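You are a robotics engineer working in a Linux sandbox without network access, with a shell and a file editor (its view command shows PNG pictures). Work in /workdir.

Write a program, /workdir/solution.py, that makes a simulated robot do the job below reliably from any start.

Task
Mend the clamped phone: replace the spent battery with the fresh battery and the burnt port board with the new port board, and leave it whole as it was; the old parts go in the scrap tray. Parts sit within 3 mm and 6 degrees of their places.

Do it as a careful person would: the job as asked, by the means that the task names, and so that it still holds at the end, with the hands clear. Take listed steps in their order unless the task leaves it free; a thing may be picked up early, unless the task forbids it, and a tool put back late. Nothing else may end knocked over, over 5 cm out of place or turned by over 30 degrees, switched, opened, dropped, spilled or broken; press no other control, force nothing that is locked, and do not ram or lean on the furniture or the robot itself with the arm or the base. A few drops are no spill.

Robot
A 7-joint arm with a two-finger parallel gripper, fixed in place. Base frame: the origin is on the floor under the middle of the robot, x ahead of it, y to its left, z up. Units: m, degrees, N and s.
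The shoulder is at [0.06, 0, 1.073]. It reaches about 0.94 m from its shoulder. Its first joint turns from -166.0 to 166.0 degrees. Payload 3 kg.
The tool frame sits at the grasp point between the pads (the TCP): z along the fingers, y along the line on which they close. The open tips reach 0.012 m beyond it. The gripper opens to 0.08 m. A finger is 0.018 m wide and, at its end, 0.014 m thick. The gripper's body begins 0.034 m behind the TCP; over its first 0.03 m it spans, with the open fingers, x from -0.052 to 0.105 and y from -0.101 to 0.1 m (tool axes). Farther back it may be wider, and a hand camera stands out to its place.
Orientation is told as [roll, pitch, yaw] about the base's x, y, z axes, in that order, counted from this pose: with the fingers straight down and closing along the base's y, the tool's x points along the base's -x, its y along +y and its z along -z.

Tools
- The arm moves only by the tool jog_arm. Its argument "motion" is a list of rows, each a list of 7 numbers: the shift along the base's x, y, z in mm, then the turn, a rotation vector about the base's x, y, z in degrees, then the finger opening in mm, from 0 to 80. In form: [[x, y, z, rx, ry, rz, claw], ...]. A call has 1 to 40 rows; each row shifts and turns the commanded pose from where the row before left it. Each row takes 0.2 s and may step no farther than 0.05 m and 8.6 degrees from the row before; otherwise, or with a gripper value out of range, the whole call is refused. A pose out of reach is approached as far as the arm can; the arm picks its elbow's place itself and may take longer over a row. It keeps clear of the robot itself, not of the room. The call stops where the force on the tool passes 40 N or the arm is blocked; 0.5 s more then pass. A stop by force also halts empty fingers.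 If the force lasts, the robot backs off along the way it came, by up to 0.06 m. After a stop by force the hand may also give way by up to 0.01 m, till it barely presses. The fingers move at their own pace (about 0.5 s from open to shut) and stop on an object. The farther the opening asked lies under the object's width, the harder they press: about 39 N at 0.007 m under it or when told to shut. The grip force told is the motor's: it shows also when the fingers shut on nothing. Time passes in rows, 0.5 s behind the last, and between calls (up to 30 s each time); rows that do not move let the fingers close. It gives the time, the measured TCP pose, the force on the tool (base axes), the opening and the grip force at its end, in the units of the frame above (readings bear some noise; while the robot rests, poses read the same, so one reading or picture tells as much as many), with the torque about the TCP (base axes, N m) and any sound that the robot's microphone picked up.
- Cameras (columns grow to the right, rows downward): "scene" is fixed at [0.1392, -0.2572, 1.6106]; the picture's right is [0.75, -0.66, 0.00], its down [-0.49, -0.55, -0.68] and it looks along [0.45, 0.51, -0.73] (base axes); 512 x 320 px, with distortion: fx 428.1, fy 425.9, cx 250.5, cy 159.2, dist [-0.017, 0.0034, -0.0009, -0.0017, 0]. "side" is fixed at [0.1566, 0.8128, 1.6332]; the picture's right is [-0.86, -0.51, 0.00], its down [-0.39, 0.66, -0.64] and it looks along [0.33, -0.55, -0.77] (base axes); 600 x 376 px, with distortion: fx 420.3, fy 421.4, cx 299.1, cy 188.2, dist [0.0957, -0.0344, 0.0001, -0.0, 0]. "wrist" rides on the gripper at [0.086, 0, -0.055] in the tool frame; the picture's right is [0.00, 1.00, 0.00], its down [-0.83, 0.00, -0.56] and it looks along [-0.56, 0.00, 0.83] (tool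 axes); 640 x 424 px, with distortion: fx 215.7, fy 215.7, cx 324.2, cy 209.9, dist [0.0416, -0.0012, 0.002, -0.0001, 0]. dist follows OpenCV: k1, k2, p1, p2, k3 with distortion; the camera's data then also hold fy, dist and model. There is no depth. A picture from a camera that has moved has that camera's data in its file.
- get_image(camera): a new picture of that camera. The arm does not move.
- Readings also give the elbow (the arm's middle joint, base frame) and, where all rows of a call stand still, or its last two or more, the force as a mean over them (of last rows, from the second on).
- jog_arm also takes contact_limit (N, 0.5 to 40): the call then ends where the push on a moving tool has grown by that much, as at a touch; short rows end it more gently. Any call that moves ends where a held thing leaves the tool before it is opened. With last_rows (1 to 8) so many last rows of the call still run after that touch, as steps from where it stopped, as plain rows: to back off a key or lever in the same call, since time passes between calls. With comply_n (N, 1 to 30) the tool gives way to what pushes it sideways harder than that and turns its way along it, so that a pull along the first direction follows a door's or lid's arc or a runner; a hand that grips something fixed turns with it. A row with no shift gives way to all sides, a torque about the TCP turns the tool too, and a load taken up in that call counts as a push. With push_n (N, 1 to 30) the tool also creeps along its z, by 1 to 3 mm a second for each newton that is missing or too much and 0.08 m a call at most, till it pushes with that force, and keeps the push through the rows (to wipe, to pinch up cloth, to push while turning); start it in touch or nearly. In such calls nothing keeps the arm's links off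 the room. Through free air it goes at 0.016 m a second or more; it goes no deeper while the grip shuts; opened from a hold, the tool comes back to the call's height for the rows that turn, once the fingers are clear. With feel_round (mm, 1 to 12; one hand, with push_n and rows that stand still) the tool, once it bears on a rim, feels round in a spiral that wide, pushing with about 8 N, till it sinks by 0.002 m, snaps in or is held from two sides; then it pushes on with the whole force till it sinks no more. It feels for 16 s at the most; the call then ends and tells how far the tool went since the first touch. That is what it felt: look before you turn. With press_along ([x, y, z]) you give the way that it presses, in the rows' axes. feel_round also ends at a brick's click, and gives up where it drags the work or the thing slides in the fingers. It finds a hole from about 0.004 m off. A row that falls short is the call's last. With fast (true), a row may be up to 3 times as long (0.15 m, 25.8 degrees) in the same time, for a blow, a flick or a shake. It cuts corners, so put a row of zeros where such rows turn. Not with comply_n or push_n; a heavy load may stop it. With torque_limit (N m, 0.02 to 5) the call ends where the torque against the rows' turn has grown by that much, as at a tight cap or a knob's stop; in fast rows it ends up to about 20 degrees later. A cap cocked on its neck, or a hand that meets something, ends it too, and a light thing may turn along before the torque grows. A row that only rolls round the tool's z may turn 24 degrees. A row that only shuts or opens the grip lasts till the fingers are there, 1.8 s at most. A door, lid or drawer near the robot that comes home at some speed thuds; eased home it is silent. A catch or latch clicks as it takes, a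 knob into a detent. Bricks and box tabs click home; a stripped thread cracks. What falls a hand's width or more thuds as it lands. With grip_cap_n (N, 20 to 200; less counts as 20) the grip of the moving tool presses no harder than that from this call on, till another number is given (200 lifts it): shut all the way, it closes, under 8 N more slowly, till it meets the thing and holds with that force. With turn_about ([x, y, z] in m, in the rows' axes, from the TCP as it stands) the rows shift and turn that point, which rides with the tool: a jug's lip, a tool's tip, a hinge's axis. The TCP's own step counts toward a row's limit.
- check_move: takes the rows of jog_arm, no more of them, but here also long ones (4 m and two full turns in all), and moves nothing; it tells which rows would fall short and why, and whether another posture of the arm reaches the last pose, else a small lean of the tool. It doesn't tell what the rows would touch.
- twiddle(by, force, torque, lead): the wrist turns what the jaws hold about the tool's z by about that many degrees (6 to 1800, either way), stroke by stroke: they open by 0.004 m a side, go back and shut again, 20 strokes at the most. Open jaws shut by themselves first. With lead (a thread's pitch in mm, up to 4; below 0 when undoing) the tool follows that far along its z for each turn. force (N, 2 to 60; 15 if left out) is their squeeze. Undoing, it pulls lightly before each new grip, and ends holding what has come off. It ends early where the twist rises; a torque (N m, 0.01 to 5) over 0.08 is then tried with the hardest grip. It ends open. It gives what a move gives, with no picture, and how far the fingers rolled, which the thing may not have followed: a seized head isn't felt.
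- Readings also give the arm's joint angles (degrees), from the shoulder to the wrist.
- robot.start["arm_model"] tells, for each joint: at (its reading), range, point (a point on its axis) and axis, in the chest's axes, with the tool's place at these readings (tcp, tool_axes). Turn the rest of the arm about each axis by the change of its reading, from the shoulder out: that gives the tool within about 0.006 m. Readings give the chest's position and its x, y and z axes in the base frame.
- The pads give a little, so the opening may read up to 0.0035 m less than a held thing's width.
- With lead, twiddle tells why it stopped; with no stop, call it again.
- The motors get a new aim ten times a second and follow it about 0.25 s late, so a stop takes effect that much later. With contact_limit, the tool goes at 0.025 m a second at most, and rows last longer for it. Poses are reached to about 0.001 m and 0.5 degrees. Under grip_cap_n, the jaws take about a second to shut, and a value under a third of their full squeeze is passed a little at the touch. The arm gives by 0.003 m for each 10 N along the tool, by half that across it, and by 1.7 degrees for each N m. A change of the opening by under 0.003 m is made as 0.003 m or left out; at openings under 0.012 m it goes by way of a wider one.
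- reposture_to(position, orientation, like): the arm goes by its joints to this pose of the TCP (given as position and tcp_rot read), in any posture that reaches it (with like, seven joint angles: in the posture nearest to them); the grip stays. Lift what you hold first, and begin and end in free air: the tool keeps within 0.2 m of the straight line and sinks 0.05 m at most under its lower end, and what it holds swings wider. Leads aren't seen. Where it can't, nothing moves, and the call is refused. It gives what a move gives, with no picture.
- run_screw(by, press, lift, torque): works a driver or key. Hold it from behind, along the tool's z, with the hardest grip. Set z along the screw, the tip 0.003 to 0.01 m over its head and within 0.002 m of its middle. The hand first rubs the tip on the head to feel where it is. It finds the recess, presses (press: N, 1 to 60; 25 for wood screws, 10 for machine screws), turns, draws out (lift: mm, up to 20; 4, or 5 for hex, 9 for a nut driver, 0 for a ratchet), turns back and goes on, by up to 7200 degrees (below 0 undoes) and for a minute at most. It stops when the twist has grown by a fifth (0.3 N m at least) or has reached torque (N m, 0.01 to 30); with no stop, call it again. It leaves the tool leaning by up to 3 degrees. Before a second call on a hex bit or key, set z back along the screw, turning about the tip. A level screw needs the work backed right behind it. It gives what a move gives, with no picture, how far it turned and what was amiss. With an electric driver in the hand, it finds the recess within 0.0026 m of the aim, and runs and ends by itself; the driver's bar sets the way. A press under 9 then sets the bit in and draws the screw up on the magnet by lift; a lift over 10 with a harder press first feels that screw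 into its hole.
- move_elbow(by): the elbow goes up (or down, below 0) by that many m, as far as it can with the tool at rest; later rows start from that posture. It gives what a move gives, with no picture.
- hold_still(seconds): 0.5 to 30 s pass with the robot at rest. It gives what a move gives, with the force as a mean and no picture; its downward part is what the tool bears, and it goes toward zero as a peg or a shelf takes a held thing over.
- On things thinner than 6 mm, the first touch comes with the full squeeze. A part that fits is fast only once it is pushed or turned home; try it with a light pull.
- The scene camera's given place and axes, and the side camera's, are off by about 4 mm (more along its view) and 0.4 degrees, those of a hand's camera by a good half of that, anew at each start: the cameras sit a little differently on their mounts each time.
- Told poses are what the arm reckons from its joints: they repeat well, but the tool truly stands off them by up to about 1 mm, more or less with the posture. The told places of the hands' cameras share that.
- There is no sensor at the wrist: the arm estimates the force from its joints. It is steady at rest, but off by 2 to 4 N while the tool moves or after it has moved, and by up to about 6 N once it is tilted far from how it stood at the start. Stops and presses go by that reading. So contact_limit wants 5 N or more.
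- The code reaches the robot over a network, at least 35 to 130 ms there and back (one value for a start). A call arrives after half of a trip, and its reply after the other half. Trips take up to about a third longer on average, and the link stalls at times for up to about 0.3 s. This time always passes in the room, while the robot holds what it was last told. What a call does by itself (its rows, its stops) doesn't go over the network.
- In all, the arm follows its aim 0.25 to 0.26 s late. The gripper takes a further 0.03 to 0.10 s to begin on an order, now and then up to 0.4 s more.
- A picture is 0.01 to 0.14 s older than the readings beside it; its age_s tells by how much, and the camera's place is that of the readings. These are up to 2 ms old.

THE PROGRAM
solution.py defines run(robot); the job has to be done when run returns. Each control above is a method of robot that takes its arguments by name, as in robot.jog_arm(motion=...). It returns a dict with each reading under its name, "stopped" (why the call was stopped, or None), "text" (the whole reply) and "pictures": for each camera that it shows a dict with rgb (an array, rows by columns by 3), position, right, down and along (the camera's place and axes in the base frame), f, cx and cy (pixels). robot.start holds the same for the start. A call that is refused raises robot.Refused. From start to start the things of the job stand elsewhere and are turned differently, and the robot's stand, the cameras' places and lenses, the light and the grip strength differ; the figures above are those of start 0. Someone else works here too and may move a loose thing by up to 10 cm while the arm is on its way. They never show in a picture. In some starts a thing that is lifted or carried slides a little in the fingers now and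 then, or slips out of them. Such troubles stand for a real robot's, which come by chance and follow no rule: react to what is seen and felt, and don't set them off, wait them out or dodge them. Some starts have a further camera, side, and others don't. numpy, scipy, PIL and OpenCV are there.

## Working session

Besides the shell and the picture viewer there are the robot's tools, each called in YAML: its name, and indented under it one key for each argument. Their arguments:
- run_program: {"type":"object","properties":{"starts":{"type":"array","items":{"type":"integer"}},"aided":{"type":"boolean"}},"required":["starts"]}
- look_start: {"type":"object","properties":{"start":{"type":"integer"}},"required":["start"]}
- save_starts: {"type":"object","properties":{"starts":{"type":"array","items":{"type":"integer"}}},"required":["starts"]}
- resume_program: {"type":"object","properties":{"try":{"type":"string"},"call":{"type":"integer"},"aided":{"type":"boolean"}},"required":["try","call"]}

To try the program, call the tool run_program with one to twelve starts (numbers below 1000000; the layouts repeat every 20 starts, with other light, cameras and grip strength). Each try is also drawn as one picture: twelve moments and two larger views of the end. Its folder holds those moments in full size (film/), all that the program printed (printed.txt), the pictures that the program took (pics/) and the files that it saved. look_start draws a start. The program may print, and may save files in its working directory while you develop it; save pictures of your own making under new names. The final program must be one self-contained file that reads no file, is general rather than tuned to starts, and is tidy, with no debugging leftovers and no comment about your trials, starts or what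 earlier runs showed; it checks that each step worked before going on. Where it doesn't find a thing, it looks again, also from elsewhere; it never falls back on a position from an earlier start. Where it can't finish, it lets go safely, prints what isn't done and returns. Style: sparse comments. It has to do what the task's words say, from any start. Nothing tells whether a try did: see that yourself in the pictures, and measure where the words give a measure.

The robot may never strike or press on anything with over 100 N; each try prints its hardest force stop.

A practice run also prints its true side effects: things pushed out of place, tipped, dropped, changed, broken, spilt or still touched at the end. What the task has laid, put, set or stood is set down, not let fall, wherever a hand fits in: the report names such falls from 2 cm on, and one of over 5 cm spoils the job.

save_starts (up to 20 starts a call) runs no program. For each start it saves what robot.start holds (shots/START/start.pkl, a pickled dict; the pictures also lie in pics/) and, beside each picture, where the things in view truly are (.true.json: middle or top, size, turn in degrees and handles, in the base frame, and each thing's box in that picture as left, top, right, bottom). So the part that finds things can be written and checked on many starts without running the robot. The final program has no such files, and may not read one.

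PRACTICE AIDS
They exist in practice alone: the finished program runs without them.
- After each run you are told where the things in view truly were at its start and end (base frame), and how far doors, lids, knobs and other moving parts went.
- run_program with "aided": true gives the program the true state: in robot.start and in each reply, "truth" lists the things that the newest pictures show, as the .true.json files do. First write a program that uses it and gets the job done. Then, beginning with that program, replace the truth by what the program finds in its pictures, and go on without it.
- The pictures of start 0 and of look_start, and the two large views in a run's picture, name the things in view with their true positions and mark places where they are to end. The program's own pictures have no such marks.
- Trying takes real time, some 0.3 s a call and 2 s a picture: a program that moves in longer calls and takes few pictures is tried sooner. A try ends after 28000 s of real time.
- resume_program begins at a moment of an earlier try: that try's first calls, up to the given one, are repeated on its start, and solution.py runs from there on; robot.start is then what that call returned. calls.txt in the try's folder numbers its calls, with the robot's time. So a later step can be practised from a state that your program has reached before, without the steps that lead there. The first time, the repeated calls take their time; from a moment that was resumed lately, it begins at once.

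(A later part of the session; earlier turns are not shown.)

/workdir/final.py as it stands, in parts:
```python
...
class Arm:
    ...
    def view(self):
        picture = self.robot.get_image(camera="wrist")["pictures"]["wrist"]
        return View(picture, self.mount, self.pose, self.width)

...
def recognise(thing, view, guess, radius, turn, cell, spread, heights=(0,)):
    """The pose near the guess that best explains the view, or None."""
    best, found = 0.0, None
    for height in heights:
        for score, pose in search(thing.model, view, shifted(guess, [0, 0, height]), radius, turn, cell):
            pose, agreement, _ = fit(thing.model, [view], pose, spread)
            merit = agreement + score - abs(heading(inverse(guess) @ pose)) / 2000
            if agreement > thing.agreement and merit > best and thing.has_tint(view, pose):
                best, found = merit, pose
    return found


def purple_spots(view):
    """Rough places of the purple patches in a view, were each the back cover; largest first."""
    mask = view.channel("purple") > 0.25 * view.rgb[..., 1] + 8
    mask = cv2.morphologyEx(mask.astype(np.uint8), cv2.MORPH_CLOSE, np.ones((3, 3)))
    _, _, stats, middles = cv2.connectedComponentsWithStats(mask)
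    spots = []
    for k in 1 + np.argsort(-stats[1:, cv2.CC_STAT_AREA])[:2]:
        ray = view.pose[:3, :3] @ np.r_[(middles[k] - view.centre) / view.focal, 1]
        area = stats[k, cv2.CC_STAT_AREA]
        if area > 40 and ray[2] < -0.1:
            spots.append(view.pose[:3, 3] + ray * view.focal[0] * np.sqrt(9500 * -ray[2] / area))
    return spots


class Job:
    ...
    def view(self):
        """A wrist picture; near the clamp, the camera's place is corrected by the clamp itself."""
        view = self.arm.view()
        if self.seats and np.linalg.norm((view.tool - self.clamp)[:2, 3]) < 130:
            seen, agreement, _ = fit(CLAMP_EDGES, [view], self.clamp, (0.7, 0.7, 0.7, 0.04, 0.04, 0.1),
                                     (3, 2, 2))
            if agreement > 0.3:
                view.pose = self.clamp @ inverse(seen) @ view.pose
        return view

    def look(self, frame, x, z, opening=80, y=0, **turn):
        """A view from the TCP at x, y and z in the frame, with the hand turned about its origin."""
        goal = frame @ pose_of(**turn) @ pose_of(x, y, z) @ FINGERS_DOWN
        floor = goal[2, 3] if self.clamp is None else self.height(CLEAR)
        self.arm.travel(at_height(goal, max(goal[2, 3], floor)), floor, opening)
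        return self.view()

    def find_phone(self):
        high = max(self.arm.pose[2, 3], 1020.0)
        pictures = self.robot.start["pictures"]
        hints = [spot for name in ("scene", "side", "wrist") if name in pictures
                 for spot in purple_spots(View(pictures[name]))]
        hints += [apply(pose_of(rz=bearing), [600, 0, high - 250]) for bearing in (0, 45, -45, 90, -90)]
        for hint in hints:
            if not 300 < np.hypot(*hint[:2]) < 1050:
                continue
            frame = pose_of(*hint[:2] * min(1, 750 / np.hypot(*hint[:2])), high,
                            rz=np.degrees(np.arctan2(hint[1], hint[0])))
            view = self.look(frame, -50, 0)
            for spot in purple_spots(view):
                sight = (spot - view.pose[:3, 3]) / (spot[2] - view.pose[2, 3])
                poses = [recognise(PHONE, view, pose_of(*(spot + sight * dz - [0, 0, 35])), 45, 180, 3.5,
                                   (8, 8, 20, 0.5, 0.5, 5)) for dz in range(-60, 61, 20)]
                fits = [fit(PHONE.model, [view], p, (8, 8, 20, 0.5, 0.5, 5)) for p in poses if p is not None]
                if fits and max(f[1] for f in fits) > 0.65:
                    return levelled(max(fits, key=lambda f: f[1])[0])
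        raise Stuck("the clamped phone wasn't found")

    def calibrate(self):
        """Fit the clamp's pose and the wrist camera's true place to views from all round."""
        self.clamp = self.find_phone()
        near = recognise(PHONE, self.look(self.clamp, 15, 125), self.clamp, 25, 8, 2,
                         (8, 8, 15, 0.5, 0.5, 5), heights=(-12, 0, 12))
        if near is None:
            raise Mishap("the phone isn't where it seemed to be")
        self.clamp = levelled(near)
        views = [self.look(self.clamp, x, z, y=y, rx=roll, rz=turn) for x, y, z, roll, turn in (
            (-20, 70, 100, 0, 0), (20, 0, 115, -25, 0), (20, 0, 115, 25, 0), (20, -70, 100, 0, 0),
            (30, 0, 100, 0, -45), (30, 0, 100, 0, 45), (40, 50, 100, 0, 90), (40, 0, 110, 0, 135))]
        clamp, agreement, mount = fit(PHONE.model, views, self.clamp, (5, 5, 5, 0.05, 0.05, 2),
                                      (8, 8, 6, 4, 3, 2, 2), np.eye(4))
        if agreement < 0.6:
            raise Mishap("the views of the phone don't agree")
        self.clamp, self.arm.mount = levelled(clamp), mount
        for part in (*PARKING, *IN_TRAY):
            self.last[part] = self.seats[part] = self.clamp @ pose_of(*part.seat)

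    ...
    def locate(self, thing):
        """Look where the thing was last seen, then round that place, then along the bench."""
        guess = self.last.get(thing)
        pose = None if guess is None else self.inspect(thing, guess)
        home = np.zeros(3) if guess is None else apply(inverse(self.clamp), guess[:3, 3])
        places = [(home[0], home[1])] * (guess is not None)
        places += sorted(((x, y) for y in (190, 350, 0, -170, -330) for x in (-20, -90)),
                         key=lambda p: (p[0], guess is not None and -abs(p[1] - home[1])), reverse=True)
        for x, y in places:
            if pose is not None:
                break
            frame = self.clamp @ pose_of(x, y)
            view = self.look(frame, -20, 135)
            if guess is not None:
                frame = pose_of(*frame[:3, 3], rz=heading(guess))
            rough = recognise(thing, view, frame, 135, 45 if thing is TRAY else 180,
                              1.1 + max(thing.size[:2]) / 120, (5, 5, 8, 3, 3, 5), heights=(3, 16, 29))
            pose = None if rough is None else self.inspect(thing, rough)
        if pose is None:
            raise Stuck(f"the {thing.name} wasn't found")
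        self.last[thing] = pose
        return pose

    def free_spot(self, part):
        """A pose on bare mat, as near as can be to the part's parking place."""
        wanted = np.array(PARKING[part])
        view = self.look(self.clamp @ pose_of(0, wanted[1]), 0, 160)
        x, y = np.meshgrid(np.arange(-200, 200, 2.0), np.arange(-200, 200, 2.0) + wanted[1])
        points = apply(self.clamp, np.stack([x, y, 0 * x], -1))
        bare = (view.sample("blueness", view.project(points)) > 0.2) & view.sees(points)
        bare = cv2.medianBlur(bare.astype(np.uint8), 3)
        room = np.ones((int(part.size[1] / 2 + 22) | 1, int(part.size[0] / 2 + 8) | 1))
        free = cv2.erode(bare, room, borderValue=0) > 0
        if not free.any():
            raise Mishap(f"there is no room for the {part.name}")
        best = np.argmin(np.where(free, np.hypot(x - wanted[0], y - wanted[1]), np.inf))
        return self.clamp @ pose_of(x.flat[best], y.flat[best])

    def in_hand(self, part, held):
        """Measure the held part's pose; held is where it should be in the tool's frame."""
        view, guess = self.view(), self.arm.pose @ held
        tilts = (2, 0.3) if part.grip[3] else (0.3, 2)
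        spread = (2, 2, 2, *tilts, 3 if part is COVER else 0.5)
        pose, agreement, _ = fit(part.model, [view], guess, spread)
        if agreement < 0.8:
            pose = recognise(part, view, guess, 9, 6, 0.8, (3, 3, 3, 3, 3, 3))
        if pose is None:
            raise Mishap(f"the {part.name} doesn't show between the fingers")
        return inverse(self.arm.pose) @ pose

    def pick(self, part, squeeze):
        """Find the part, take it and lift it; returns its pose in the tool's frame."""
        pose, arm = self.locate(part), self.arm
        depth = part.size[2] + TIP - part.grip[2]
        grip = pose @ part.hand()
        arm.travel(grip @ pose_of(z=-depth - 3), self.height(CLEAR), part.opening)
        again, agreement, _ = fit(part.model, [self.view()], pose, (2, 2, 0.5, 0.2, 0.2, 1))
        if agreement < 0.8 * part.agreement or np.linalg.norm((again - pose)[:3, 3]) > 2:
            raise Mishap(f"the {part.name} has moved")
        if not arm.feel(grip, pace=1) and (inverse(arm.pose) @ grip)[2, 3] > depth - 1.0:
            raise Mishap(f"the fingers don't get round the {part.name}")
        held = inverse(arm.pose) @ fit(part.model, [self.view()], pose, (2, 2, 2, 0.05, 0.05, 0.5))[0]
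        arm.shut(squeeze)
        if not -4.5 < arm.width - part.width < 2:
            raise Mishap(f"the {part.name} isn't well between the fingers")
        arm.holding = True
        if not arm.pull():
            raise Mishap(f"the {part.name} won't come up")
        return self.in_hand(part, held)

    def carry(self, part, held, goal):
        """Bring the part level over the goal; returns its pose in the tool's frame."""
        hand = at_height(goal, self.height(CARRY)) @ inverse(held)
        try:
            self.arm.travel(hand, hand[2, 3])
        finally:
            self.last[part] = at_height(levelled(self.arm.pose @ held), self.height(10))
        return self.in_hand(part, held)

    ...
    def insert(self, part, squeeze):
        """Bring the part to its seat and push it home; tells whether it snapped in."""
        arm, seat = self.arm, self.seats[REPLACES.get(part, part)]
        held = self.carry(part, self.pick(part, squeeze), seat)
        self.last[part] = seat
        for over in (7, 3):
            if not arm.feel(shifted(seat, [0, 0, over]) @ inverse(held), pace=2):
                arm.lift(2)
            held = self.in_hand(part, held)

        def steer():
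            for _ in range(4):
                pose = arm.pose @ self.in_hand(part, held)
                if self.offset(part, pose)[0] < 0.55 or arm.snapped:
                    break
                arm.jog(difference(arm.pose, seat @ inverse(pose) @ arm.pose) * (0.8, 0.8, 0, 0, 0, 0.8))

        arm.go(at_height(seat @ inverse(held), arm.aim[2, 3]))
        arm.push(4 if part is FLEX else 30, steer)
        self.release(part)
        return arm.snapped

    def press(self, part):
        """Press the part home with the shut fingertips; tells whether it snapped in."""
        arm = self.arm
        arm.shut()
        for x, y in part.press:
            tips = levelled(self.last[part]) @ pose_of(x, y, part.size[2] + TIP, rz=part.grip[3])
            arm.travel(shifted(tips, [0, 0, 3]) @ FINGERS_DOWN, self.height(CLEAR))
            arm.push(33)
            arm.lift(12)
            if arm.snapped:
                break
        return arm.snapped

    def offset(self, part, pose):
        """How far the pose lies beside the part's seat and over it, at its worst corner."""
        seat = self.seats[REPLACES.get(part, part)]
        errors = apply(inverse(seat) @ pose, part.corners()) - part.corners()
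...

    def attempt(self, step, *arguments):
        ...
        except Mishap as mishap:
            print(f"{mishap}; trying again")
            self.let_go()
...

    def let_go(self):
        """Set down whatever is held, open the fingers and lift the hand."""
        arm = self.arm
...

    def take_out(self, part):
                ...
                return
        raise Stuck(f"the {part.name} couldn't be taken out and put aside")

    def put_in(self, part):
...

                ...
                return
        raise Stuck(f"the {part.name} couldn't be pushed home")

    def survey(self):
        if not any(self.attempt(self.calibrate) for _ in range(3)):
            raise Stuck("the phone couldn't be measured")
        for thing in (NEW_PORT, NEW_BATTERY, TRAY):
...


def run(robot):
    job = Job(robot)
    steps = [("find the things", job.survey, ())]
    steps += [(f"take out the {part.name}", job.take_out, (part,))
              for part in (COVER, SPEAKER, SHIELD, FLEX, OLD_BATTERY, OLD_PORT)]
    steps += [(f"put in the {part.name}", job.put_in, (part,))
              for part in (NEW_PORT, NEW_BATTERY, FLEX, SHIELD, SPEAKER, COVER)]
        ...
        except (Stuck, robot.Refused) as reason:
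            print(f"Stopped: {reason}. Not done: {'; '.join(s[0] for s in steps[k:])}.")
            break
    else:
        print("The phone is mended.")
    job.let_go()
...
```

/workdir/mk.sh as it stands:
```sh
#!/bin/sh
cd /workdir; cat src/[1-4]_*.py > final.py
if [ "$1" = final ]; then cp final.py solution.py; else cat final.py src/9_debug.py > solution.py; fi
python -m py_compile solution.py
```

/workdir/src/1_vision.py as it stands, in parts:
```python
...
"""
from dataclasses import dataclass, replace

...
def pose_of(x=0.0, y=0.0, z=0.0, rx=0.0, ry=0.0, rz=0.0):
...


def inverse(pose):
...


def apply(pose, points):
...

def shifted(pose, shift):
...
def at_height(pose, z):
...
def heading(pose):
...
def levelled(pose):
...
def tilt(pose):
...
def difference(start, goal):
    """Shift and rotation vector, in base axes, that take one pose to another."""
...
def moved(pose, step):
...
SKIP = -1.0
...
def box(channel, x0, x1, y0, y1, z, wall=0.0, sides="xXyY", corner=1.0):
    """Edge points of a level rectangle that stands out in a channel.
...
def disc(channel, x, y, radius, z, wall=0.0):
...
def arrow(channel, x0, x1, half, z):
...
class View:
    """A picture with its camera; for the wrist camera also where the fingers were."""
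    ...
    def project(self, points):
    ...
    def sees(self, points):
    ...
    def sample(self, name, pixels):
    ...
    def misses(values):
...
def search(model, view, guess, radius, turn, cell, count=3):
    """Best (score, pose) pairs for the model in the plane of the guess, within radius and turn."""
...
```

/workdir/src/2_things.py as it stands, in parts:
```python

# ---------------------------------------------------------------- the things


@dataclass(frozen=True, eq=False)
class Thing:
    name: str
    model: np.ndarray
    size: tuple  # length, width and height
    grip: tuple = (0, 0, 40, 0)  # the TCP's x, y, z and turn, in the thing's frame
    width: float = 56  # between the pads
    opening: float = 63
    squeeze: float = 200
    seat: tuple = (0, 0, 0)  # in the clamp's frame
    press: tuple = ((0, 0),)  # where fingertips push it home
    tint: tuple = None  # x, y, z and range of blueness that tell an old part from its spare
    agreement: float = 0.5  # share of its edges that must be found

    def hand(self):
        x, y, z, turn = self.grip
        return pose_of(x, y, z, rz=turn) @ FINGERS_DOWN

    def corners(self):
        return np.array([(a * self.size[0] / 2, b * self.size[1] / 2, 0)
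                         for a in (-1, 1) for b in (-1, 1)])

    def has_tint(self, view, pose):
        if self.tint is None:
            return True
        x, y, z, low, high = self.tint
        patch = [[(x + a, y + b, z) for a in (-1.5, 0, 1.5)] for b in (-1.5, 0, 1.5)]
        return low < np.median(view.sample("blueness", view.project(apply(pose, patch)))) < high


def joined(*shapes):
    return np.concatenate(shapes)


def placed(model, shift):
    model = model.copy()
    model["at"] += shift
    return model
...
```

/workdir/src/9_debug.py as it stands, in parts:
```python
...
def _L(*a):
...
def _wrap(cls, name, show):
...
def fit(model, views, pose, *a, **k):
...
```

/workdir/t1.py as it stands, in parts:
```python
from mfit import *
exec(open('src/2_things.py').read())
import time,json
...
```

View /workdir/tmp/a.png

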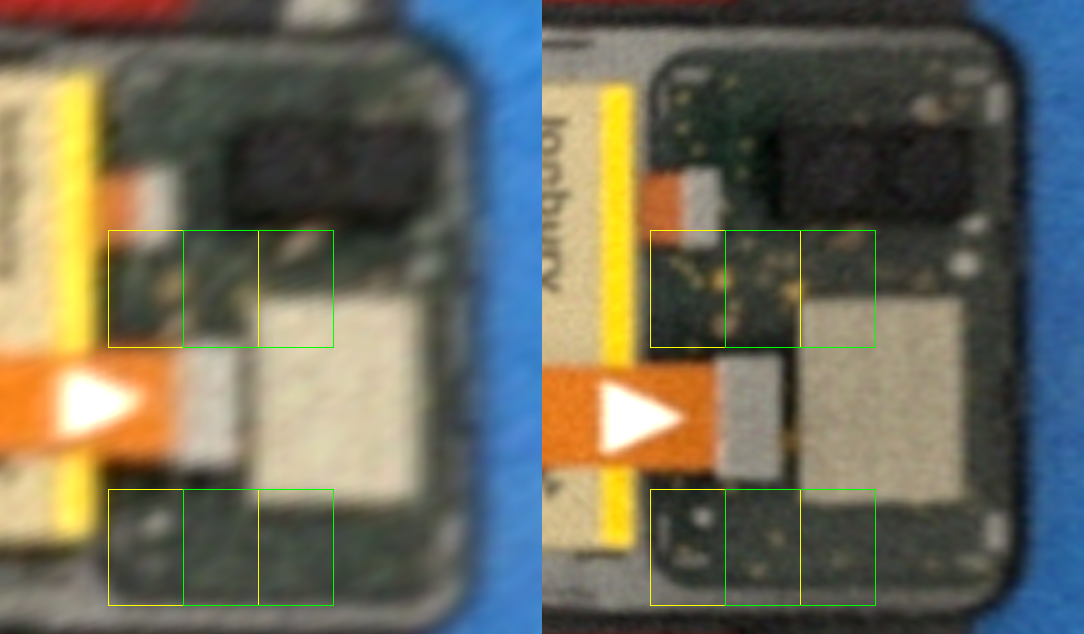

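```bash
cd /workdir && cp -r src src_v1 && python - <<'E'
import re
def sub(f,a,b,n=1):
    s=open(f).read(); assert s.count(a)>=1,(f,a); open(f,'w').write(s.replace(a,b) if n==0 else s.replace(a,b,n))
f='src/2_things.py'
s=open(f).read()
head='''

# ---------------------------------------------------------------- the things

FINGERS_DOWN = np.diag([-1.0, 1.0, -1.0, 1.0])
TIP = 12.0  # from the TCP to the fingertips


@dataclass(frozen=True)
class Grip:
    """Where the TCP stands on a thing, and how wide the thing and the open fingers are there."""
    x: float
    y: float
    z: float
    turn: float
    width: float
    opening: float
    slack: float = 0  # how far the fingers may be set off along the thing

    def hand(self, lean=0.0, flip=0.0):
        """The tool's pose; a leaning hand is set back and stands on its fingertips' corner."""
        corner = pose_of(-9 * np.sign(lean), 0, -TIP)
        stand = pose_of(self.x, self.y, self.z, rz=self.turn + flip)
        stand = stand @ pose_of(-self.slack * np.clip(lean / 8, -1, 1))
        return stand @ corner @ pose_of(ry=-lean) @ inverse(corner) @ FINGERS_DOWN


@dataclass(frozen=True, eq=False)
class Thing:
    name: str
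    model: np.ndarray
    size: tuple  # length, width and height
    grips: tuple = (Grip(0, 0, 40, 0, 0, 80),)  # the first one also fits in the phone
    seat: tuple = (0, 0, 0)  # in the clamp's frame
    press: tuple = ((0, 0),)  # where fingertips push it home
    marks: tuple = ()  # x, y, z and range of blueness of patches that tell it from lookalikes
    squeeze: float = 200
    levels: tuple = (3, 16, 29)  # heights over the mat at which it is sought

    def corners(self):
        return np.array([(a * self.size[0] / 2, b * self.size[1] / 2, 0)
                         for a in (-1, 1) for b in (-1, 1)])

    def shows_marks(self, view, pose):
        for x, y, z, low, high in self.marks:
            patch = apply(pose, [[(x + a, y + b, z) for a in (-1, 0, 1)] for b in (-1.5, 0, 1.5)])
            tint = np.median(view.sample("blueness", view.project(patch)))
            if view.sees(patch).all() and not low < tint < high:
                return False
        return True


def joined(*shapes):
    return np.concatenate(shapes)


def placed(model, shift):
    model = model.copy()
    model["at"] += shift
    return model


COVER = Thing("back cover", joined(
    box("purple", -81.15, 81.15, -37.7, 37.7, 6.9, wall=4, corner=11),
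    disc("red", -4, 0, 14.8, 27.7), box("light", 48, 72.1, -15.1, 25, 7.9, corner=2),
    disc("black", 54.6, 17, 4, 8), disc("black", 65.1, 17, 4, 8)),
    size=(162, 75, 27.7), grips=(Grip(-4, 0, 22, 0, 38, 56), Grip(-4, 0, 22, 90, 38, 56)),
    seat=(0, 0, 28), press=((-4, 0),))
SPEAKER = Thing("loudspeaker", joined(
    box("light", -5.6, 5.6, 3.9, 20.3, 6.75), box("light", -3.2, 3.2, -19.1, -8.7, 6.75),
    box("black", -8.05, 8.05, -28, 28, 6.6, wall=SKIP, corner=3)),
    size=(16, 56, 6.7), grips=(Grip(0, 0, 14.4, 0, 56, 63), Grip(0, 0, 14.4, 90, 16, 23, 18)),
    seat=(-68, 0, 27))
SHIELD = Thing("shield", joined(
    box("light", -12.9, 13.4, -23.15, 3, 4.55),
    *[disc(channel, x, 17, radius, 4.55) for x in (-0.2, 10.3)
      for channel, radius in (("light", 4.5), ("dim", 2.7))]),
    size=(38, 56, 4.5), grips=(Grip(0, 0, 12.8, 0, 56, 63), Grip(0, 0, 12.8, 90, 38, 45, 15)),
    seat=(55, 0, 29))
FLEX = Thing("flex", joined(
    box("red", -51.5, 51.5, -6.03, 6.03, 3.35, sides="yY", corner=4),
    box("red", -51.5, 51.7, -6, 6, 3.4, sides="xX"), arrow("light", 38.2, 48, 4.5, 3.35),
    box("light", 51.5, 58.9, -7.08, 7.08, 3.3, wall=SKIP, sides="XyY"),
    box("black", -58.3, -51.5, -7, 7, 3.3, wall=SKIP, sides="xyY")),
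    size=(117, 14, 3.4), grips=(Grip(54, -0.2, 12.2, 0, 14, 17), Grip(-54, 0, 12.2, 0, 14, 19)),
    seat=(-12, -12, 29), press=((52, 0), (-52, 0)), squeeze=20)
BATTERY_EDGES = joined(
    box("yellow", -41.05, -37.8, -27.1, 27.1, 4.75), box("yellow", 37.8, 41.05, -27.1, 27.1, 4.75),
    box("red", 42, 48, 8.9, 17.2, 2.7, sides="XyY"))
OLD_BATTERY = Thing(
    "spent battery", joined(BATTERY_EDGES, disc("dim", -9, -8, 15.8, 4.75)), size=(104, 56, 4.8),
    grips=(Grip(0, 0, 13.7, 0, 56, 63, 28), Grip(-30, 0, 13.7, 0, 56, 63), Grip(30, 0, 13.7, 0, 56, 63)),
    seat=(-11, 0, 27), marks=((-9, 1, 4.75, -1, -0.22),))
NEW_BATTERY = replace(OLD_BATTERY, name="fresh battery", marks=((-20, 1, 4.75, -0.22, 0.3),),
                      model=joined(BATTERY_EDGES, box("dim", 19.5, 32.5, -22, -9, 4.75)))
GOLD_PAD, GOLD = box("warm", -0.7, 4.2, -17.05, -6.9, 1.45, sides="XyY"), (2.6, -12, 1.45, -1, -0.1)
OLD_PORT = Thing("burnt port board", joined(
    GOLD_PAD, box("black", -6.5, 6.5, -22, 11, 0.7, wall=0.7, sides="xXy"),
    box("black", -6.5, 6.5, 12.3, 20.7, 4.9, wall=4, sides="xXY")),
    size=(13, 44, 5), grips=(Grip(0, 22, 13.7, 90, 13, 19), Grip(0, 0, 12.2, 0, 43, 50)),
    seat=(-69, 0, 27), press=((3, 12),), marks=(GOLD, (3.5, 0, 1, -1, 0.12)))
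NEW_PORT = replace(OLD_PORT, name="new port board", marks=(GOLD, (3.5, 0, 1, 0.12, 1)), model=joined(
    GOLD_PAD, box("blue", -6.45, 6.45, -21.95, 12, 1.3, wall=1, sides="xXy"),
    box("black", -6.3, 6.3, 12.3, 20.75, 5, wall=3.5), box("black", -2.8, -0.8, -18.7, -16.6, 1.6),
    box("light", -6.3, 0.6, -4.2, 4.3, 3.7, wall=SKIP, sides="XyY")))
CLAMP_EDGES = joined(
    *[disc("light", x, y, 4.25, 11.5) for x in (-74.2, 74.2) for y in (-54.2, 54.2)],
    box("red", -45.85, 45.85, 38, 53.85, 26.15, wall=SKIP, sides="xXY"),
    box("red", -45.85, 45.85, -53.85, -40, 26.15, wall=SKIP, sides="xXy"))
PHONE = Thing("clamped phone", joined(CLAMP_EDGES, placed(COVER.model, COVER.seat)), (168, 128, 56))
TRAY = Thing("scrap tray", box("red", -74.8, 74.8, -69.8, 69.8, 19.5, wall=15.5, corner=14),
             size=(144, 134, 20), levels=(0,))
'''
open(f,'w').write(head)
E
cat > src/3_arm.py <<'E'


# ---------------------------------------------------------------- the arm

SHOULDER = np.array([60.0, 0.0, 1073.0])
WRIST_RANGE = (-110, 200)


class Mishap(Exception):
    """A step went wrong in a way that looking again and retrying may mend."""


class Stuck(Exception):
    """The job can't go on."""


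def wrist_turn(hand):
    """The hand's heading from the arm's own, unwrapped along the range of the last joint."""
    inward = (SHOULDER - hand[:3, 3])[:2]
    return (heading(hand) - np.degrees(np.arctan2(-inward[1], -inward[0])) + 135) % 360 - 135


def in_reach(hand):
    """Whether the arm gets there with the elbow still a little bent."""
    wrist = apply(inverse(hand), SHOULDER) + [0, 0, 207]
    stretch = np.hypot(np.hypot(*wrist[:2]) - 88, wrist[2])
    return stretch < 710 and WRIST_RANGE[0] - 1 < wrist_turn(hand) < WRIST_RANGE[1] + 1


def nearest_in_reach(hand):
    hand = moved(hand, [0, 0, 0, 0, 0, np.clip(wrist_turn(hand), *WRIST_RANGE) - wrist_turn(hand)])
    inward = (SHOULDER - hand[:3, 3]) * (1, 1, 0)
    nearer = (shifted(hand, inward * share) for share in np.arange(0, 0.5, 0.005))
    return next(filter(in_reach, nearer), hand)


class Arm:
    """Keeps the measured pose and the commanded one (aim); they differ by up to a millimetre."""

    def __init__(self, robot):
        self.robot = robot
        self.mount = np.eye(4)
        self.holding = self.snapped = False
        self.read(robot.start)
        self.aim, self.claw = self.pose, min(self.width, 80.0)

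    def read(self, reply):
        self.pose = pose_of(*np.array(reply["position"]) * 1000, *reply["tcp_rot"]) @ FINGERS_DOWN
        self.width = reply["width"] * 1000
        self.force = np.array(reply["ft_force"], float)
        for line in reply["text"].split("\n"):
            if line.startswith("heard") and ("snap" in line or "pop" in line):
                self.snapped = line.rfind("snap") > line.rfind("pop")

    def view(self):
        picture = self.robot.get_image(camera="wrist")["pictures"]["wrist"]
        return View(picture, self.mount, self.pose, self.width)

    def jog(self, step, count=1, **options):
        """Repeat a shift and turn; tells whether the rows ran to their end."""
        reply = self.robot.jog_arm(motion=[[*map(float, step), float(self.claw)]] * count, **options)
        self.read(reply)
        self.aim = moved(self.aim, np.asarray(step, float) * count)
        if reply["stopped"]:
            way = np.asarray(step[:3]) / (np.linalg.norm(step[:3]) + 1e-9)
            self.aim = shifted(self.aim, way * (way @ (self.pose - self.aim)[:3, 3]))
            if np.abs(difference(self.aim, self.pose)).max() > 1.2:
                self.aim = self.pose
        if self.holding and (self.width < 5 or "left the tool" in str(reply["stopped"])):
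            self.holding = False
            raise Mishap("the part slipped out of the fingers")
        return not reply["stopped"]

    def go(self, goal, pace=35.0, **options):
        """Go straight to a pose; tells whether the hand got there."""
        step = difference(self.aim, goal)
        count = int(max(np.linalg.norm(step[:3]) / pace, np.linalg.norm(step[3:]) / 7)) + 1
        free = all(self.jog(step / count, min(40, count - done), **options)
                   for done in range(0, count, 40))
        error = difference(self.aim, self.pose)
        if np.abs(error).max() > 3:
            self.aim = self.pose
            return False
        if free and np.abs(step).max() > 8:
            self.aim = moved(self.aim, 0.2 * error)
        return free

    def lift(self, by, pace=10.0):
        return self.go(shifted(self.aim, [0, 0, by]), pace)

    def feel(self, goal, pace=5.0):
        """Go until something is touched; tells whether the way was free."""
        return self.go(goal, pace, contact_limit=6)

    def travel(self, goal, floor, opening=None):
        """Go to a pose by way of heights no lower than floor, and take the opening up there."""
        if self.aim[2, 3] < floor - 1 and not self.go(at_height(self.aim, floor), pace=20):
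            raise Mishap("the hand can't rise")
        self.claw = opening or self.claw
        stops = [at_height(goal, max(goal[2, 3], floor))]
        turn = wrist_turn(goal) - wrist_turn(self.aim)
        if abs(turn) > 120:
            halfway = np.r_[(stops[0] - self.aim)[:3, 3], 0, 0, turn] / 2
            stops.insert(0, nearest_in_reach(moved(self.aim, halfway)))
        if not all(self.go(stop) or self.feel(stop) for stop in stops):
            raise Mishap("the arm was stopped on its way")
        if goal[2, 3] < floor and not self.feel(goal):
            raise Mishap("something is in the way")

    def open(self, width):
        self.holding, self.claw = False, min(width, 80.0)
        self.jog(np.zeros(6))

    def shut(self, squeeze=200):
        self.claw = 0.0
        self.jog(np.zeros(6), 2, grip_cap_n=squeeze)

    def pull(self):
        """Draw the held part straight up till it comes free."""
        for rows in (6, 3, 3):
            if self.jog([0, 0, 1.5, 0, 0, 0], rows) and self.aim[2, 3] - self.pose[2, 3] < 2.5:
                return True
        return False

    def push(self, limit, steer=None):
        """Push down until a snap or the limit, steering at first touch; then take the load off."""
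        rest, start, load = self.force[2], self.aim[2, 3], 0.0
        inward = (SHOULDER - self.pose[:3, 3])[:2]
        inward /= np.linalg.norm(inward)
        self.snapped = False
        while load < limit and start - self.aim[2, 3] < 26 and not self.snapped:
            if load > 3.5 and steer:
                steer = steer()
                continue
            # Under load the arm yields outwards, so it is led inwards by as much.
            step = np.r_[0.2 * inward, -1.5] if load > 3.5 else (0, 0, -1.0)
            if not self.jog(np.r_[step, 0, 0, 0]):
                break
            load = self.force[2] - rest
        self.jog(difference(self.aim, self.pose))
E
cat > src/4_job.py <<'E'


# ---------------------------------------------------------------- the job

TRIES = 8
CARRY = 43  # a carried part's underside, over the mat
CLEAR = 84  # the empty hand's TCP, over the mat
SURE = 0.5  # the share of a thing's edges that must be found
PARKING = {COVER: (0, -295), SPEAKER: (-55, -205), SHIELD: (45, -205), FLEX: (0, -135)}
IN_TRAY = {OLD_BATTERY: pose_of(-14, 11, 4), OLD_PORT: pose_of(-34, -38, 4, rz=-90)}
REPLACES = {NEW_BATTERY: OLD_BATTERY, NEW_PORT: OLD_PORT}
STANCES = sorted(((lean, flip) for lean in range(-30, 13, 2) for flip in (0, 180)),
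                 key=lambda stance: abs(stance[0]) + stance[1] / 14)


def recognise(thing, view, guess, radius, turn, cell, spread, heights=(0,)):
    """The pose near the guess that best explains the view, or None."""
    best, found = 0.0, None
    for height in heights:
        for score, pose in search(thing.model, view, shifted(guess, [0, 0, height]), radius, turn, cell):
            pose, agreement, _ = fit(thing.model, [view], pose, spread)
            merit = agreement + score - abs(heading(inverse(guess) @ pose)) / 2000
            if agreement > SURE and merit > best and thing.shows_marks(view, pose):
                best, found = merit, pose
    return found


def purple_spots(view):
    """Rough places of the purple patches in a view, were each the back cover; largest first."""
    mask = view.channel("purple") > 0.25 * view.rgb[..., 1] + 8
    mask = cv2.morphologyEx(mask.astype(np.uint8), cv2.MORPH_CLOSE, np.ones((3, 3)))
    _, _, stats, middles = cv2.connectedComponentsWithStats(mask)
    spots = []
    for k in 1 + np.argsort(-stats[1:, cv2.CC_STAT_AREA])[:2]:
        ray = view.pose[:3, :3] @ np.r_[(middles[k] - view.centre) / view.focal, 1]
        area = stats[k, cv2.CC_STAT_AREA]
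        if area > 40 and ray[2] < -0.1:
            spots.append(view.pose[:3, 3] + ray * view.focal[0] * np.sqrt(9500 * -ray[2] / area))
    return spots


class Job:
    def __init__(self, robot):
        self.robot, self.arm = robot, Arm(robot)
        self.clamp = None
        self.last = {}  # where each thing was last seen
        self.seats = {}
        self.misses = Counter()  # failed grips in a row, for each part

    def height(self, over_mat):
        return self.clamp[2, 3] + over_mat

    def view(self):
        """A wrist picture; near the clamp, the camera's place is corrected by the clamp itself."""
        view = self.arm.view()
        if self.seats and np.linalg.norm((view.tool - self.clamp)[:2, 3]) < 130:
            seen, agreement, _ = fit(CLAMP_EDGES, [view], self.clamp, (0.7, 0.7, 0.7, 0.04, 0.04, 0.1),
                                     (3, 2, 2))
            if agreement > 0.3:
                view.pose = self.clamp @ inverse(seen) @ view.pose
        return view

    def look(self, frame, x, z, y=0, **turn):
        """A view from the TCP at x, y and z in the frame, with the hand turned about its origin."""
        goal = frame @ pose_of(**turn) @ pose_of(x, y, z) @ FINGERS_DOWN
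        floor = goal[2, 3] if self.clamp is None else self.height(CLEAR)
        self.arm.travel(nearest_in_reach(at_height(goal, max(goal[2, 3], floor))), floor, 80)
        return self.view()

    def find_phone(self):
        high = max(self.arm.pose[2, 3], 1020.0)
        pictures = self.robot.start["pictures"]
        hints = [spot for name in ("scene", "side", "wrist") if name in pictures
                 for spot in purple_spots(View(pictures[name]))]
        hints += [apply(pose_of(rz=bearing), [600, 0, high - 250]) for bearing in (0, 45, -45, 90, -90)]
        for hint in hints:
            if not 300 < np.hypot(*hint[:2]) < 1050:
                continue
            frame = pose_of(*hint[:2] * min(1, 750 / np.hypot(*hint[:2])), high,
                            rz=np.degrees(np.arctan2(hint[1], hint[0])))
            view = self.look(frame, -50, 0)
            for spot in purple_spots(view):
                sight = (spot - view.pose[:3, 3]) / (spot[2] - view.pose[2, 3])
                poses = [recognise(PHONE, view, pose_of(*(spot + sight * dz - [0, 0, 35])), 45, 180, 3.5,
                                   (8, 8, 20, 0.5, 0.5, 5)) for dz in range(-60, 61, 20)]
                fits = [fit(PHONE.model, [view], p, (8, 8, 20, 0.5, 0.5, 5)) for p in poses if p is not None]
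                if fits and max(f[1] for f in fits) > 0.65:
                    return levelled(max(fits, key=lambda f: f[1])[0])
        raise Stuck("the clamped phone wasn't found")

    def calibrate(self):
        """Fit the clamp's pose and the wrist camera's true place to views from all round."""
        self.clamp = self.find_phone()
        near = recognise(PHONE, self.look(self.clamp, 15, 125), self.clamp, 25, 8, 2,
                         (8, 8, 15, 0.5, 0.5, 5), heights=(-12, 0, 12))
        if near is None:
            raise Mishap("the phone isn't where it seemed to be")
        self.clamp = levelled(near)
        views = [self.look(self.clamp, x, z, y=y, rx=roll, rz=turn) for x, y, z, roll, turn in (
            (-20, 70, 100, 0, 0), (20, 0, 115, -25, 0), (20, 0, 115, 25, 0), (20, -70, 100, 0, 0),
            (30, 0, 100, 0, -45), (30, 0, 100, 0, 45), (40, 50, 100, 0, 90), (40, 0, 110, 0, 135))]
        clamp, agreement, mount = fit(PHONE.model, views, self.clamp, (5, 5, 5, 0.05, 0.05, 2),
                                      (8, 8, 6, 4, 3, 2, 2), np.eye(4))
        if agreement < 0.6:
            raise Mishap("the views of the phone don't agree")
        self.clamp, self.arm.mount = levelled(clamp), mount
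        for part in (*PARKING, *IN_TRAY):
            self.last[part] = self.seats[part] = self.clamp @ pose_of(*part.seat)

    def inspect(self, thing, guess):
        """The thing's exact pose from three close views, or None if it isn't at the guess."""
        grip = thing.grips[0]
        frame = levelled(guess) @ pose_of(grip.x, grip.y, 0, rz=grip.turn)
        spread = (3, 3, 0.5, 0.2, 0.2, 5) if thing is TRAY else (3, 3, 5, 3, 3, 5)
        views = [self.look(frame, 30, grip.z + 50)]
        pose = recognise(thing, views[0], guess, 22, 20, 1 + max(thing.size) / 160, spread)
        if pose is None:
            return None
        views += [self.look(frame, -5, grip.z + 25, rz=turn) for turn in (-22, 22)]
        pose, agreement, _ = fit(thing.model, views, pose, spread, (6, 5, 3, 2, 2))
        if agreement < SURE:
            return None
        level, level_agreement, _ = fit(thing.model, views, levelled(pose), (3, 3, 5, 0.03, 0.03, 5))
        rise = np.ptp(apply(pose, thing.corners())[:, 2])
        return level if rise < 0.7 or (rise < 2.5 and level_agreement > agreement - 0.05) else pose

    def locate(self, thing):
        """Look where the thing was last seen, then round that place, then along the bench."""
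        guess = self.last.get(thing)
        pose = None if guess is None else self.inspect(thing, guess)
        places = [self.clamp @ pose_of(x, y) for x in (-20, -90, 60) for y in (190, 350, 0, -170, -330)]
        if guess is not None:
            places.sort(key=lambda place: np.linalg.norm((place - guess)[:2, 3]))
            places.insert(0, pose_of(*guess[:2, 3], self.height(0), rz=heading(self.clamp)))
        for place in places:
            if pose is not None:
                break
            view = self.look(place, -20, 135)
            if guess is not None:
                place = pose_of(*place[:3, 3], rz=heading(guess))
            rough = recognise(thing, view, place, 135, 45 if thing is TRAY else 180,
                              1.1 + max(thing.size) / 120, (5, 5, 8, 3, 3, 5), thing.levels)
            if rough is not None:
                pose = self.inspect(thing, at_height(rough, self.height(0)) if thing is TRAY else rough)
        if pose is None:
            raise Stuck(f"the {thing.name} wasn't found")
        self.last[thing] = pose
        return pose

    def free_spot(self, part):
        """A pose on bare mat and in easy reach, as near as can be to the part's parking place."""
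        wanted = np.array(PARKING.get(part, (-150, 110)))
        view = self.look(self.clamp @ pose_of(min(wanted[0], 0), wanted[1]), 0, 160)
        x, y = np.meshgrid(np.arange(-250, 200, 2.0), np.arange(-200, 200, 2.0) + wanted[1])
        points = apply(self.clamp, np.stack([x, y, 0 * x], -1))
        bare = (view.sample("blueness", view.project(points)) > 0.2) & view.sees(points)
        bare = cv2.medianBlur(bare.astype(np.uint8), 3)
        margin = (22, 8) if part.grips[0].turn == 0 else (14, 20)
        room = np.ones((int(part.size[1] / 2 + margin[0]) | 1, int(part.size[0] / 2 + margin[1]) | 1))
        free = cv2.erode(bare, room, borderValue=0) > 0
        free &= np.linalg.norm((points - SHOULDER)[..., :2], axis=-1) + part.grips[0].x < 780
        if not free.any():
            raise Mishap(f"there is no room for the {part.name}")
        best = np.argmin(np.where(free, np.hypot(x - wanted[0], y - wanted[1]), np.inf))
        return self.clamp @ pose_of(x.flat[best], y.flat[best])

    def in_hand(self, part, held):
        """Measure the held part's pose; held is where it should be in the tool's frame."""
        view, guess = self.view(), self.arm.pose @ held
        tilts = (0.3, 2) if abs(held[1, 1]) > 0.7 else (2, 0.3)
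        pose, agreement, _ = fit(part.model, [view], guess, (2, 2, 2, *tilts, 3 if part is COVER else 0.5))
        if agreement < 0.8:
            pose = recognise(part, view, guess, 9, 6, 0.8, (3, 3, 3, 3, 3, 3))
        if pose is None:
            raise Mishap(f"the {part.name} doesn't show between the fingers")
        return inverse(self.arm.pose) @ pose

    def hand_fits(self, hand):
        """Whether the arm reaches the pose and the gripper's body stays over the mat and clamp."""
        body = apply(inverse(self.clamp) @ hand,
                     [(x, y, -34) for x in (-52, 0, 105) for y in (-101, -50, 0, 50, 101) if x < 99 or abs(y) < 99])
        over_clamp = np.all(np.abs(body[:, :2]) < (95, 75), axis=1)
        return in_reach(hand) and np.all(body[:, 2] > np.where(over_clamp, 36, 10))

    def choose_grip(self, part, pose, goal):
        """The plainest grip that serves at the pose and at the goal; after misses, another one."""
        first = max(self.misses[part] - 1, 0) % len(part.grips)
        for grip in part.grips[first:] + part.grips[:first]:
            for stance in STANCES:
                hand = grip.hand(*stance)
                if self.hand_fits(pose @ hand) and self.hand_fits(goal @ hand):
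                    return grip, pose @ hand
        raise Stuck(f"the {part.name} can't be reached")

    def pick(self, part, pose, goal):
        """Take the part and lift it; returns its pose in the tool's frame."""
        arm = self.arm
        grip, hand = self.choose_grip(part, pose, goal)
        depth = part.size[2] + TIP - grip.z
        self.misses[part] += 1
        arm.travel(hand @ pose_of(z=-depth - 3), self.height(CLEAR), grip.opening)
        again, agreement, _ = fit(part.model, [self.view()], pose, (2, 2, 0.5, 0.2, 0.2, 1))
        if agreement < 0.8 * SURE or np.linalg.norm((again - pose)[:3, 3]) > 2:
            raise Mishap(f"the {part.name} has moved")
        if not arm.feel(hand, pace=1) and (inverse(arm.pose) @ hand)[2, 3] > depth - 0.5:
            raise Mishap(f"the fingers don't get round the {part.name}")
        held = inverse(arm.pose) @ fit(part.model, [self.view()], pose, (2, 2, 2, 0.05, 0.05, 0.5))[0]
        self.opening = grip.opening
        arm.shut(part.squeeze)
        if not -4.5 < arm.width - grip.width < 2:
            raise Mishap(f"the {part.name} isn't well between the fingers")
        arm.holding = True
        if not arm.pull():
            raise Mishap(f"the {part.name} won't come up")
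        held = self.in_hand(part, held)
        self.misses[part] = 0
        return held

    def carry(self, part, held, goal):
        """Bring the part level over the goal; returns its pose in the tool's frame."""
        hand = at_height(goal, self.height(CARRY)) @ inverse(held)
        try:
            self.arm.travel(hand, hand[2, 3])
        finally:
            self.last[part] = at_height(levelled(self.arm.pose @ held), self.height(10))
        return self.in_hand(part, held)

    def lay(self, part, held, goal):
        hand = goal @ inverse(held)
        self.last[part] = goal
        if self.arm.feel(shifted(hand, [0, 0, 3])):
            self.arm.feel(shifted(hand, [0, 0, -4]), pace=1)
        self.release()

    def release(self):
        self.arm.open(max(self.opening, self.arm.width + 4))
        self.arm.lift(12, pace=4)

    def park(self, part):
        goal = self.free_spot(part)
        held = self.pick(part, self.locate(part), goal)
        self.lay(part, self.carry(part, held, goal), goal)

    def parked(self, part):
        pose = inverse(self.clamp) @ self.locate(part)
        return pose[2, 3] < 5 and tilt(pose) < 4 and abs(pose[1, 3]) > 90

    def scrap(self, part):
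        tray = self.locate(TRAY)
        held = self.pick(part, self.locate(part), tray @ IN_TRAY[part])
        held = self.carry(part, held, tray @ IN_TRAY[part])
        view = self.view()
        if fit(TRAY.model, [view], tray, (1, 1, 0.3, 0.1, 0.1, 0.5))[1] < 0.3:
            seen = recognise(TRAY, view, tray, 130, 45, 3, (5, 5, 0.5, 0.1, 0.1, 5))
            if seen is not None and in_reach(seen @ IN_TRAY[part] @ inverse(held)):
                tray = self.last[TRAY] = seen
                held = self.carry(part, held, tray @ IN_TRAY[part])
        self.lay(part, held, tray @ IN_TRAY[part])

    def scrapped(self, part):
        corners = apply(self.locate(part), part.corners() * (0.85, 1, 1))
        corners = apply(inverse(self.locate(TRAY)), corners)
        return np.all(np.abs(corners[:, :2]) < np.array(TRAY.size[:2]) / 2 + 2) and corners[:, 2].max() < 14

    def insert(self, part):
        """Bring the part to its seat and push it home; tells whether it snapped in."""
        arm, seat = self.arm, self.seats[REPLACES.get(part, part)]
        pose = self.locate(part)
        if not np.allclose(self.choose_grip(part, pose, seat)[1], pose @ part.grips[0].hand()):
            self.park(part)
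            return False
        held = self.carry(part, self.pick(part, pose, seat), seat)
        self.last[part] = seat
        for over in (7, 3):
            if not arm.feel(shifted(seat, [0, 0, over]) @ inverse(held), pace=2):
                arm.lift(2)
            held = self.in_hand(part, held)

        def steer():
            for _ in range(4):
                pose = arm.pose @ self.in_hand(part, held)
                if self.offset(part, pose)[0] < 0.55 or arm.snapped:
                    break
                arm.jog(difference(arm.pose, seat @ inverse(pose) @ arm.pose) * (0.8, 0.8, 0, 0, 0, 0.8))

        arm.go(at_height(seat @ inverse(held), arm.aim[2, 3]))
        arm.push(4 if part is FLEX else 30, steer)
        self.release()
        return arm.snapped

    def press(self, part):
        """Press the part home with the shut fingertips; tells whether it snapped in."""
        arm = self.arm
        arm.shut()
        for x, y in part.press:
            tips = levelled(self.last[part]) @ pose_of(x, y, part.size[2] + TIP, rz=part.grips[0].turn)
            arm.travel(shifted(tips, [0, 0, 3]) @ FINGERS_DOWN, self.height(CLEAR))
            arm.push(33)
            arm.lift(12)
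            if arm.snapped:
                break
        return arm.snapped

    def offset(self, part, pose):
        """How far the pose lies beside the part's seat and over it, at its worst corner."""
        seat = self.seats[REPLACES.get(part, part)]
        errors = apply(inverse(seat) @ pose, part.corners()) - part.corners()
        return np.abs(errors[:, :2]).max(), errors[:, 2].max()

    def attempt(self, step, *arguments):
        try:
            return step(*arguments) is not False
        except Mishap as mishap:
            print(f"{mishap}; trying again")
            self.let_go()
            return False

    def let_go(self):
        """Set down whatever is held, open the fingers and lift the hand."""
        arm = self.arm
        try:
            if arm.holding:
                arm.feel(at_height(arm.aim, self.height(TIP - 2)), pace=2)
        except Mishap as mishap:
            print(mishap)
        arm.open(max(arm.claw, arm.width + 5))
        if self.clamp is not None and arm.pose[2, 3] < self.height(CLEAR):
            arm.lift(self.height(CLEAR) - arm.aim[2, 3])

    def take_out(self, part):
        move, done = (self.park, self.parked) if part in PARKING else (self.scrap, self.scrapped)
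        for _ in range(TRIES):
            self.attempt(move, part)
            if self.attempt(lambda: bool(done(part))):
                return
        raise Stuck(f"the {part.name} couldn't be taken out and put aside")

    def put_in(self, part):
        def seated(snapped):
            beside, over = self.offset(part, self.locate(part))
            if beside < 2 and over < 3 and not (snapped and over < 0.7):
                self.press(part)
                beside, over = self.offset(part, self.locate(part))
            return bool(beside < 1.2 and over < 0.7)

        for _ in range(TRIES):
            if self.attempt(seated, self.attempt(self.insert, part)):
                return
        raise Stuck(f"the {part.name} couldn't be pushed home")

    def survey(self):
        if not any(self.attempt(self.calibrate) for _ in range(3)):
            raise Stuck("the phone couldn't be measured")
        for thing in (NEW_PORT, NEW_BATTERY, TRAY):
            self.attempt(self.locate, thing)


def run(robot):
    job = Job(robot)
    steps = [("find the things", job.survey, ())]
    steps += [(f"take out the {part.name}", job.take_out, (part,))
              for part in (COVER, SPEAKER, SHIELD, FLEX, OLD_BATTERY, OLD_PORT)]
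    steps += [(f"put in the {part.name}", job.put_in, (part,))
              for part in (NEW_PORT, NEW_BATTERY, FLEX, SHIELD, SPEAKER, COVER)]
    for k, (_, step, arguments) in enumerate(steps):
        try:
            step(*arguments)
        except (Stuck, robot.Refused) as reason:
            print(f"Stopped: {reason}. Not done: {'; '.join(s[0] for s in steps[k:])}.")
            break
    else:
        print("The phone is mended.")
    job.let_go()
    job.arm.lift(80)
E
sed -i 's/^from dataclasses import dataclass, replace/from collections import Counter\nfrom dataclasses import dataclass, replace/' src/1_vision.py
cat >> src/9_debug.py <<'E'
_wrap(Job, 'choose_grip', lambda s, r, t, p, g: np.allclose(r[1], p @ t.grips[0].hand()) or _L('  GRIP', t.name, r[0], difference(np.eye(4), inverse(p) @ r[1] @ FINGERS_DOWN)))
E
./mk.sh && python - <<'E'
exec(open('dv.py').read())
for r in (780,790,800): print(r,in_reach(pose_of(60+r,0,760)@FINGERS_DOWN))
class J(Job):
    def __init__(s): s.misses=Counter()
for ph,bat in (((745,150),(817,363)),((745,150),(830,380)),((745,150),(860,400)),((645,250),(672,435)),((695,200),(711,362))):
    j=J(); j.clamp=pose_of(*ph,742); tray=j.clamp@pose_of(-20,352)
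    for part,pose,goal in ((OLD_BATTERY,j.clamp@pose_of(*OLD_BATTERY.seat),tray@IN_TRAY[OLD_BATTERY]),(OLD_PORT,j.clamp@pose_of(*OLD_PORT.seat),tray@IN_TRAY[OLD_PORT]),(NEW_BATTERY,pose_of(*bat,754),j.clamp@pose_of(-150,110)),(SHIELD,j.clamp@pose_of(*SHIELD.seat),j.clamp@pose_of(45,-205)),(FLEX,j.clamp@pose_of(*FLEX.seat),j.clamp@pose_of(0,-135))):
        try: g,h=j.choose_grip(part,pose,goal); print(ph,part.name,part.grips.index(g),difference(np.eye(4),inverse(pose)@h@FINGERS_DOWN))
        except Stuck as e: print(ph,e)
E
```

```text
780 True
790 True
800 False
(745, 150) spent battery 0 [-29.76   0.    14.84   0.    -8.     0.  ]
(745, 150) burnt port board 0 [ 0.   21.14 14.3   3.14 -3.14 89.96]
(745, 150) fresh battery 0 [-29.76   0.    14.84   0.    -8.     0.  ]
(745, 150) shield 0 [ 0.   0.  12.8  0.   0.   0. ]
(745, 150) flex 0 [54.  -0.2 12.2  0.   0.   0. ]
(745, 150) spent battery 0 [-29.76   0.    14.84   0.    -8.     0.  ]
(745, 150) burnt port board 0 [ 0.   21.14 14.3   3.14 -3.14 89.96]
(745, 150) fresh battery 0 [-31.66   0.    15.72 -25.05   0.   178.25]
(745, 150) shield 0 [ 0.   0.  12.8  0.   0.   0. ]
(745, 150) flex 0 [54.  -0.2 12.2  0.   0.   0. ]
(745, 150) spent battery 0 [-29.76   0.    14.84   0.    -8.     0.  ]
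(745, 150) burnt port board 0 [ 0.   21.14 14.3   3.14 -3.14 89.96]
(745, 150) fresh battery 1 [-37.21   0.    16.59 -46.59   0.   173.87]
(745, 150) shield 0 [ 0.   0.  12.8  0.   0.   0. ]
(745, 150) flex 0 [54.  -0.2 12.2  0.   0.   0. ]
(645, 250) spent battery 0 [-29.76   0.    14.84   0.    -8.     0.  ]
(645, 250) burnt port board 0 [ 0.  22.  13.7  0.   0.  90. ]
(645, 250) fresh battery 0 [ 0.   0.  13.7  0.   0.   0. ]
(645, 250) shield 0 [ 0.   0.  12.8  0.   0.   0. ]
(645, 250) flex 0 [54.  -0.2 12.2  0.   0.   0. ]
(695, 200) spent battery 0 [-29.76   0.    14.84   0.    -8.     0.  ]
(695, 200) burnt port board 0 [ 0.   21.58 14.01  1.57 -1.57 89.99]
(695, 200) fresh battery 0 [ 0.   0.  13.7  0.   0.   0. ]
(695, 200) shield 0 [ 0.   0.  12.8  0.   0.   0. ]
(695, 200) flex 0 [54.  -0.2 12.2  0.   0.   0. ]
```

```bash
cd /workdir && cat > sm.sh <<'E'
#!/bin/sh
# sm.sh run-number : short digest of each try
for d in /workdir/runs/$(printf %03d $1)_start${2:-*}; do
  echo "== $(basename $d) views $(ls $d/v*.pkl 2>/dev/null | wc -l) end $(tail -1 $d/log.txt | cut -d' ' -f1)s"
  grep 'MISHAP\|GRIP\|left the tool' $d/log.txt | cut -c1-150 | sed 's/  */ /g' | head -${N:-14}
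  grep 'PUSH' $d/log.txt | awk '{printf "%s/%s ", substr($3,1,1), $5}'; echo
done
E
chmod +x sm.sh
```

```text
(no output)
```

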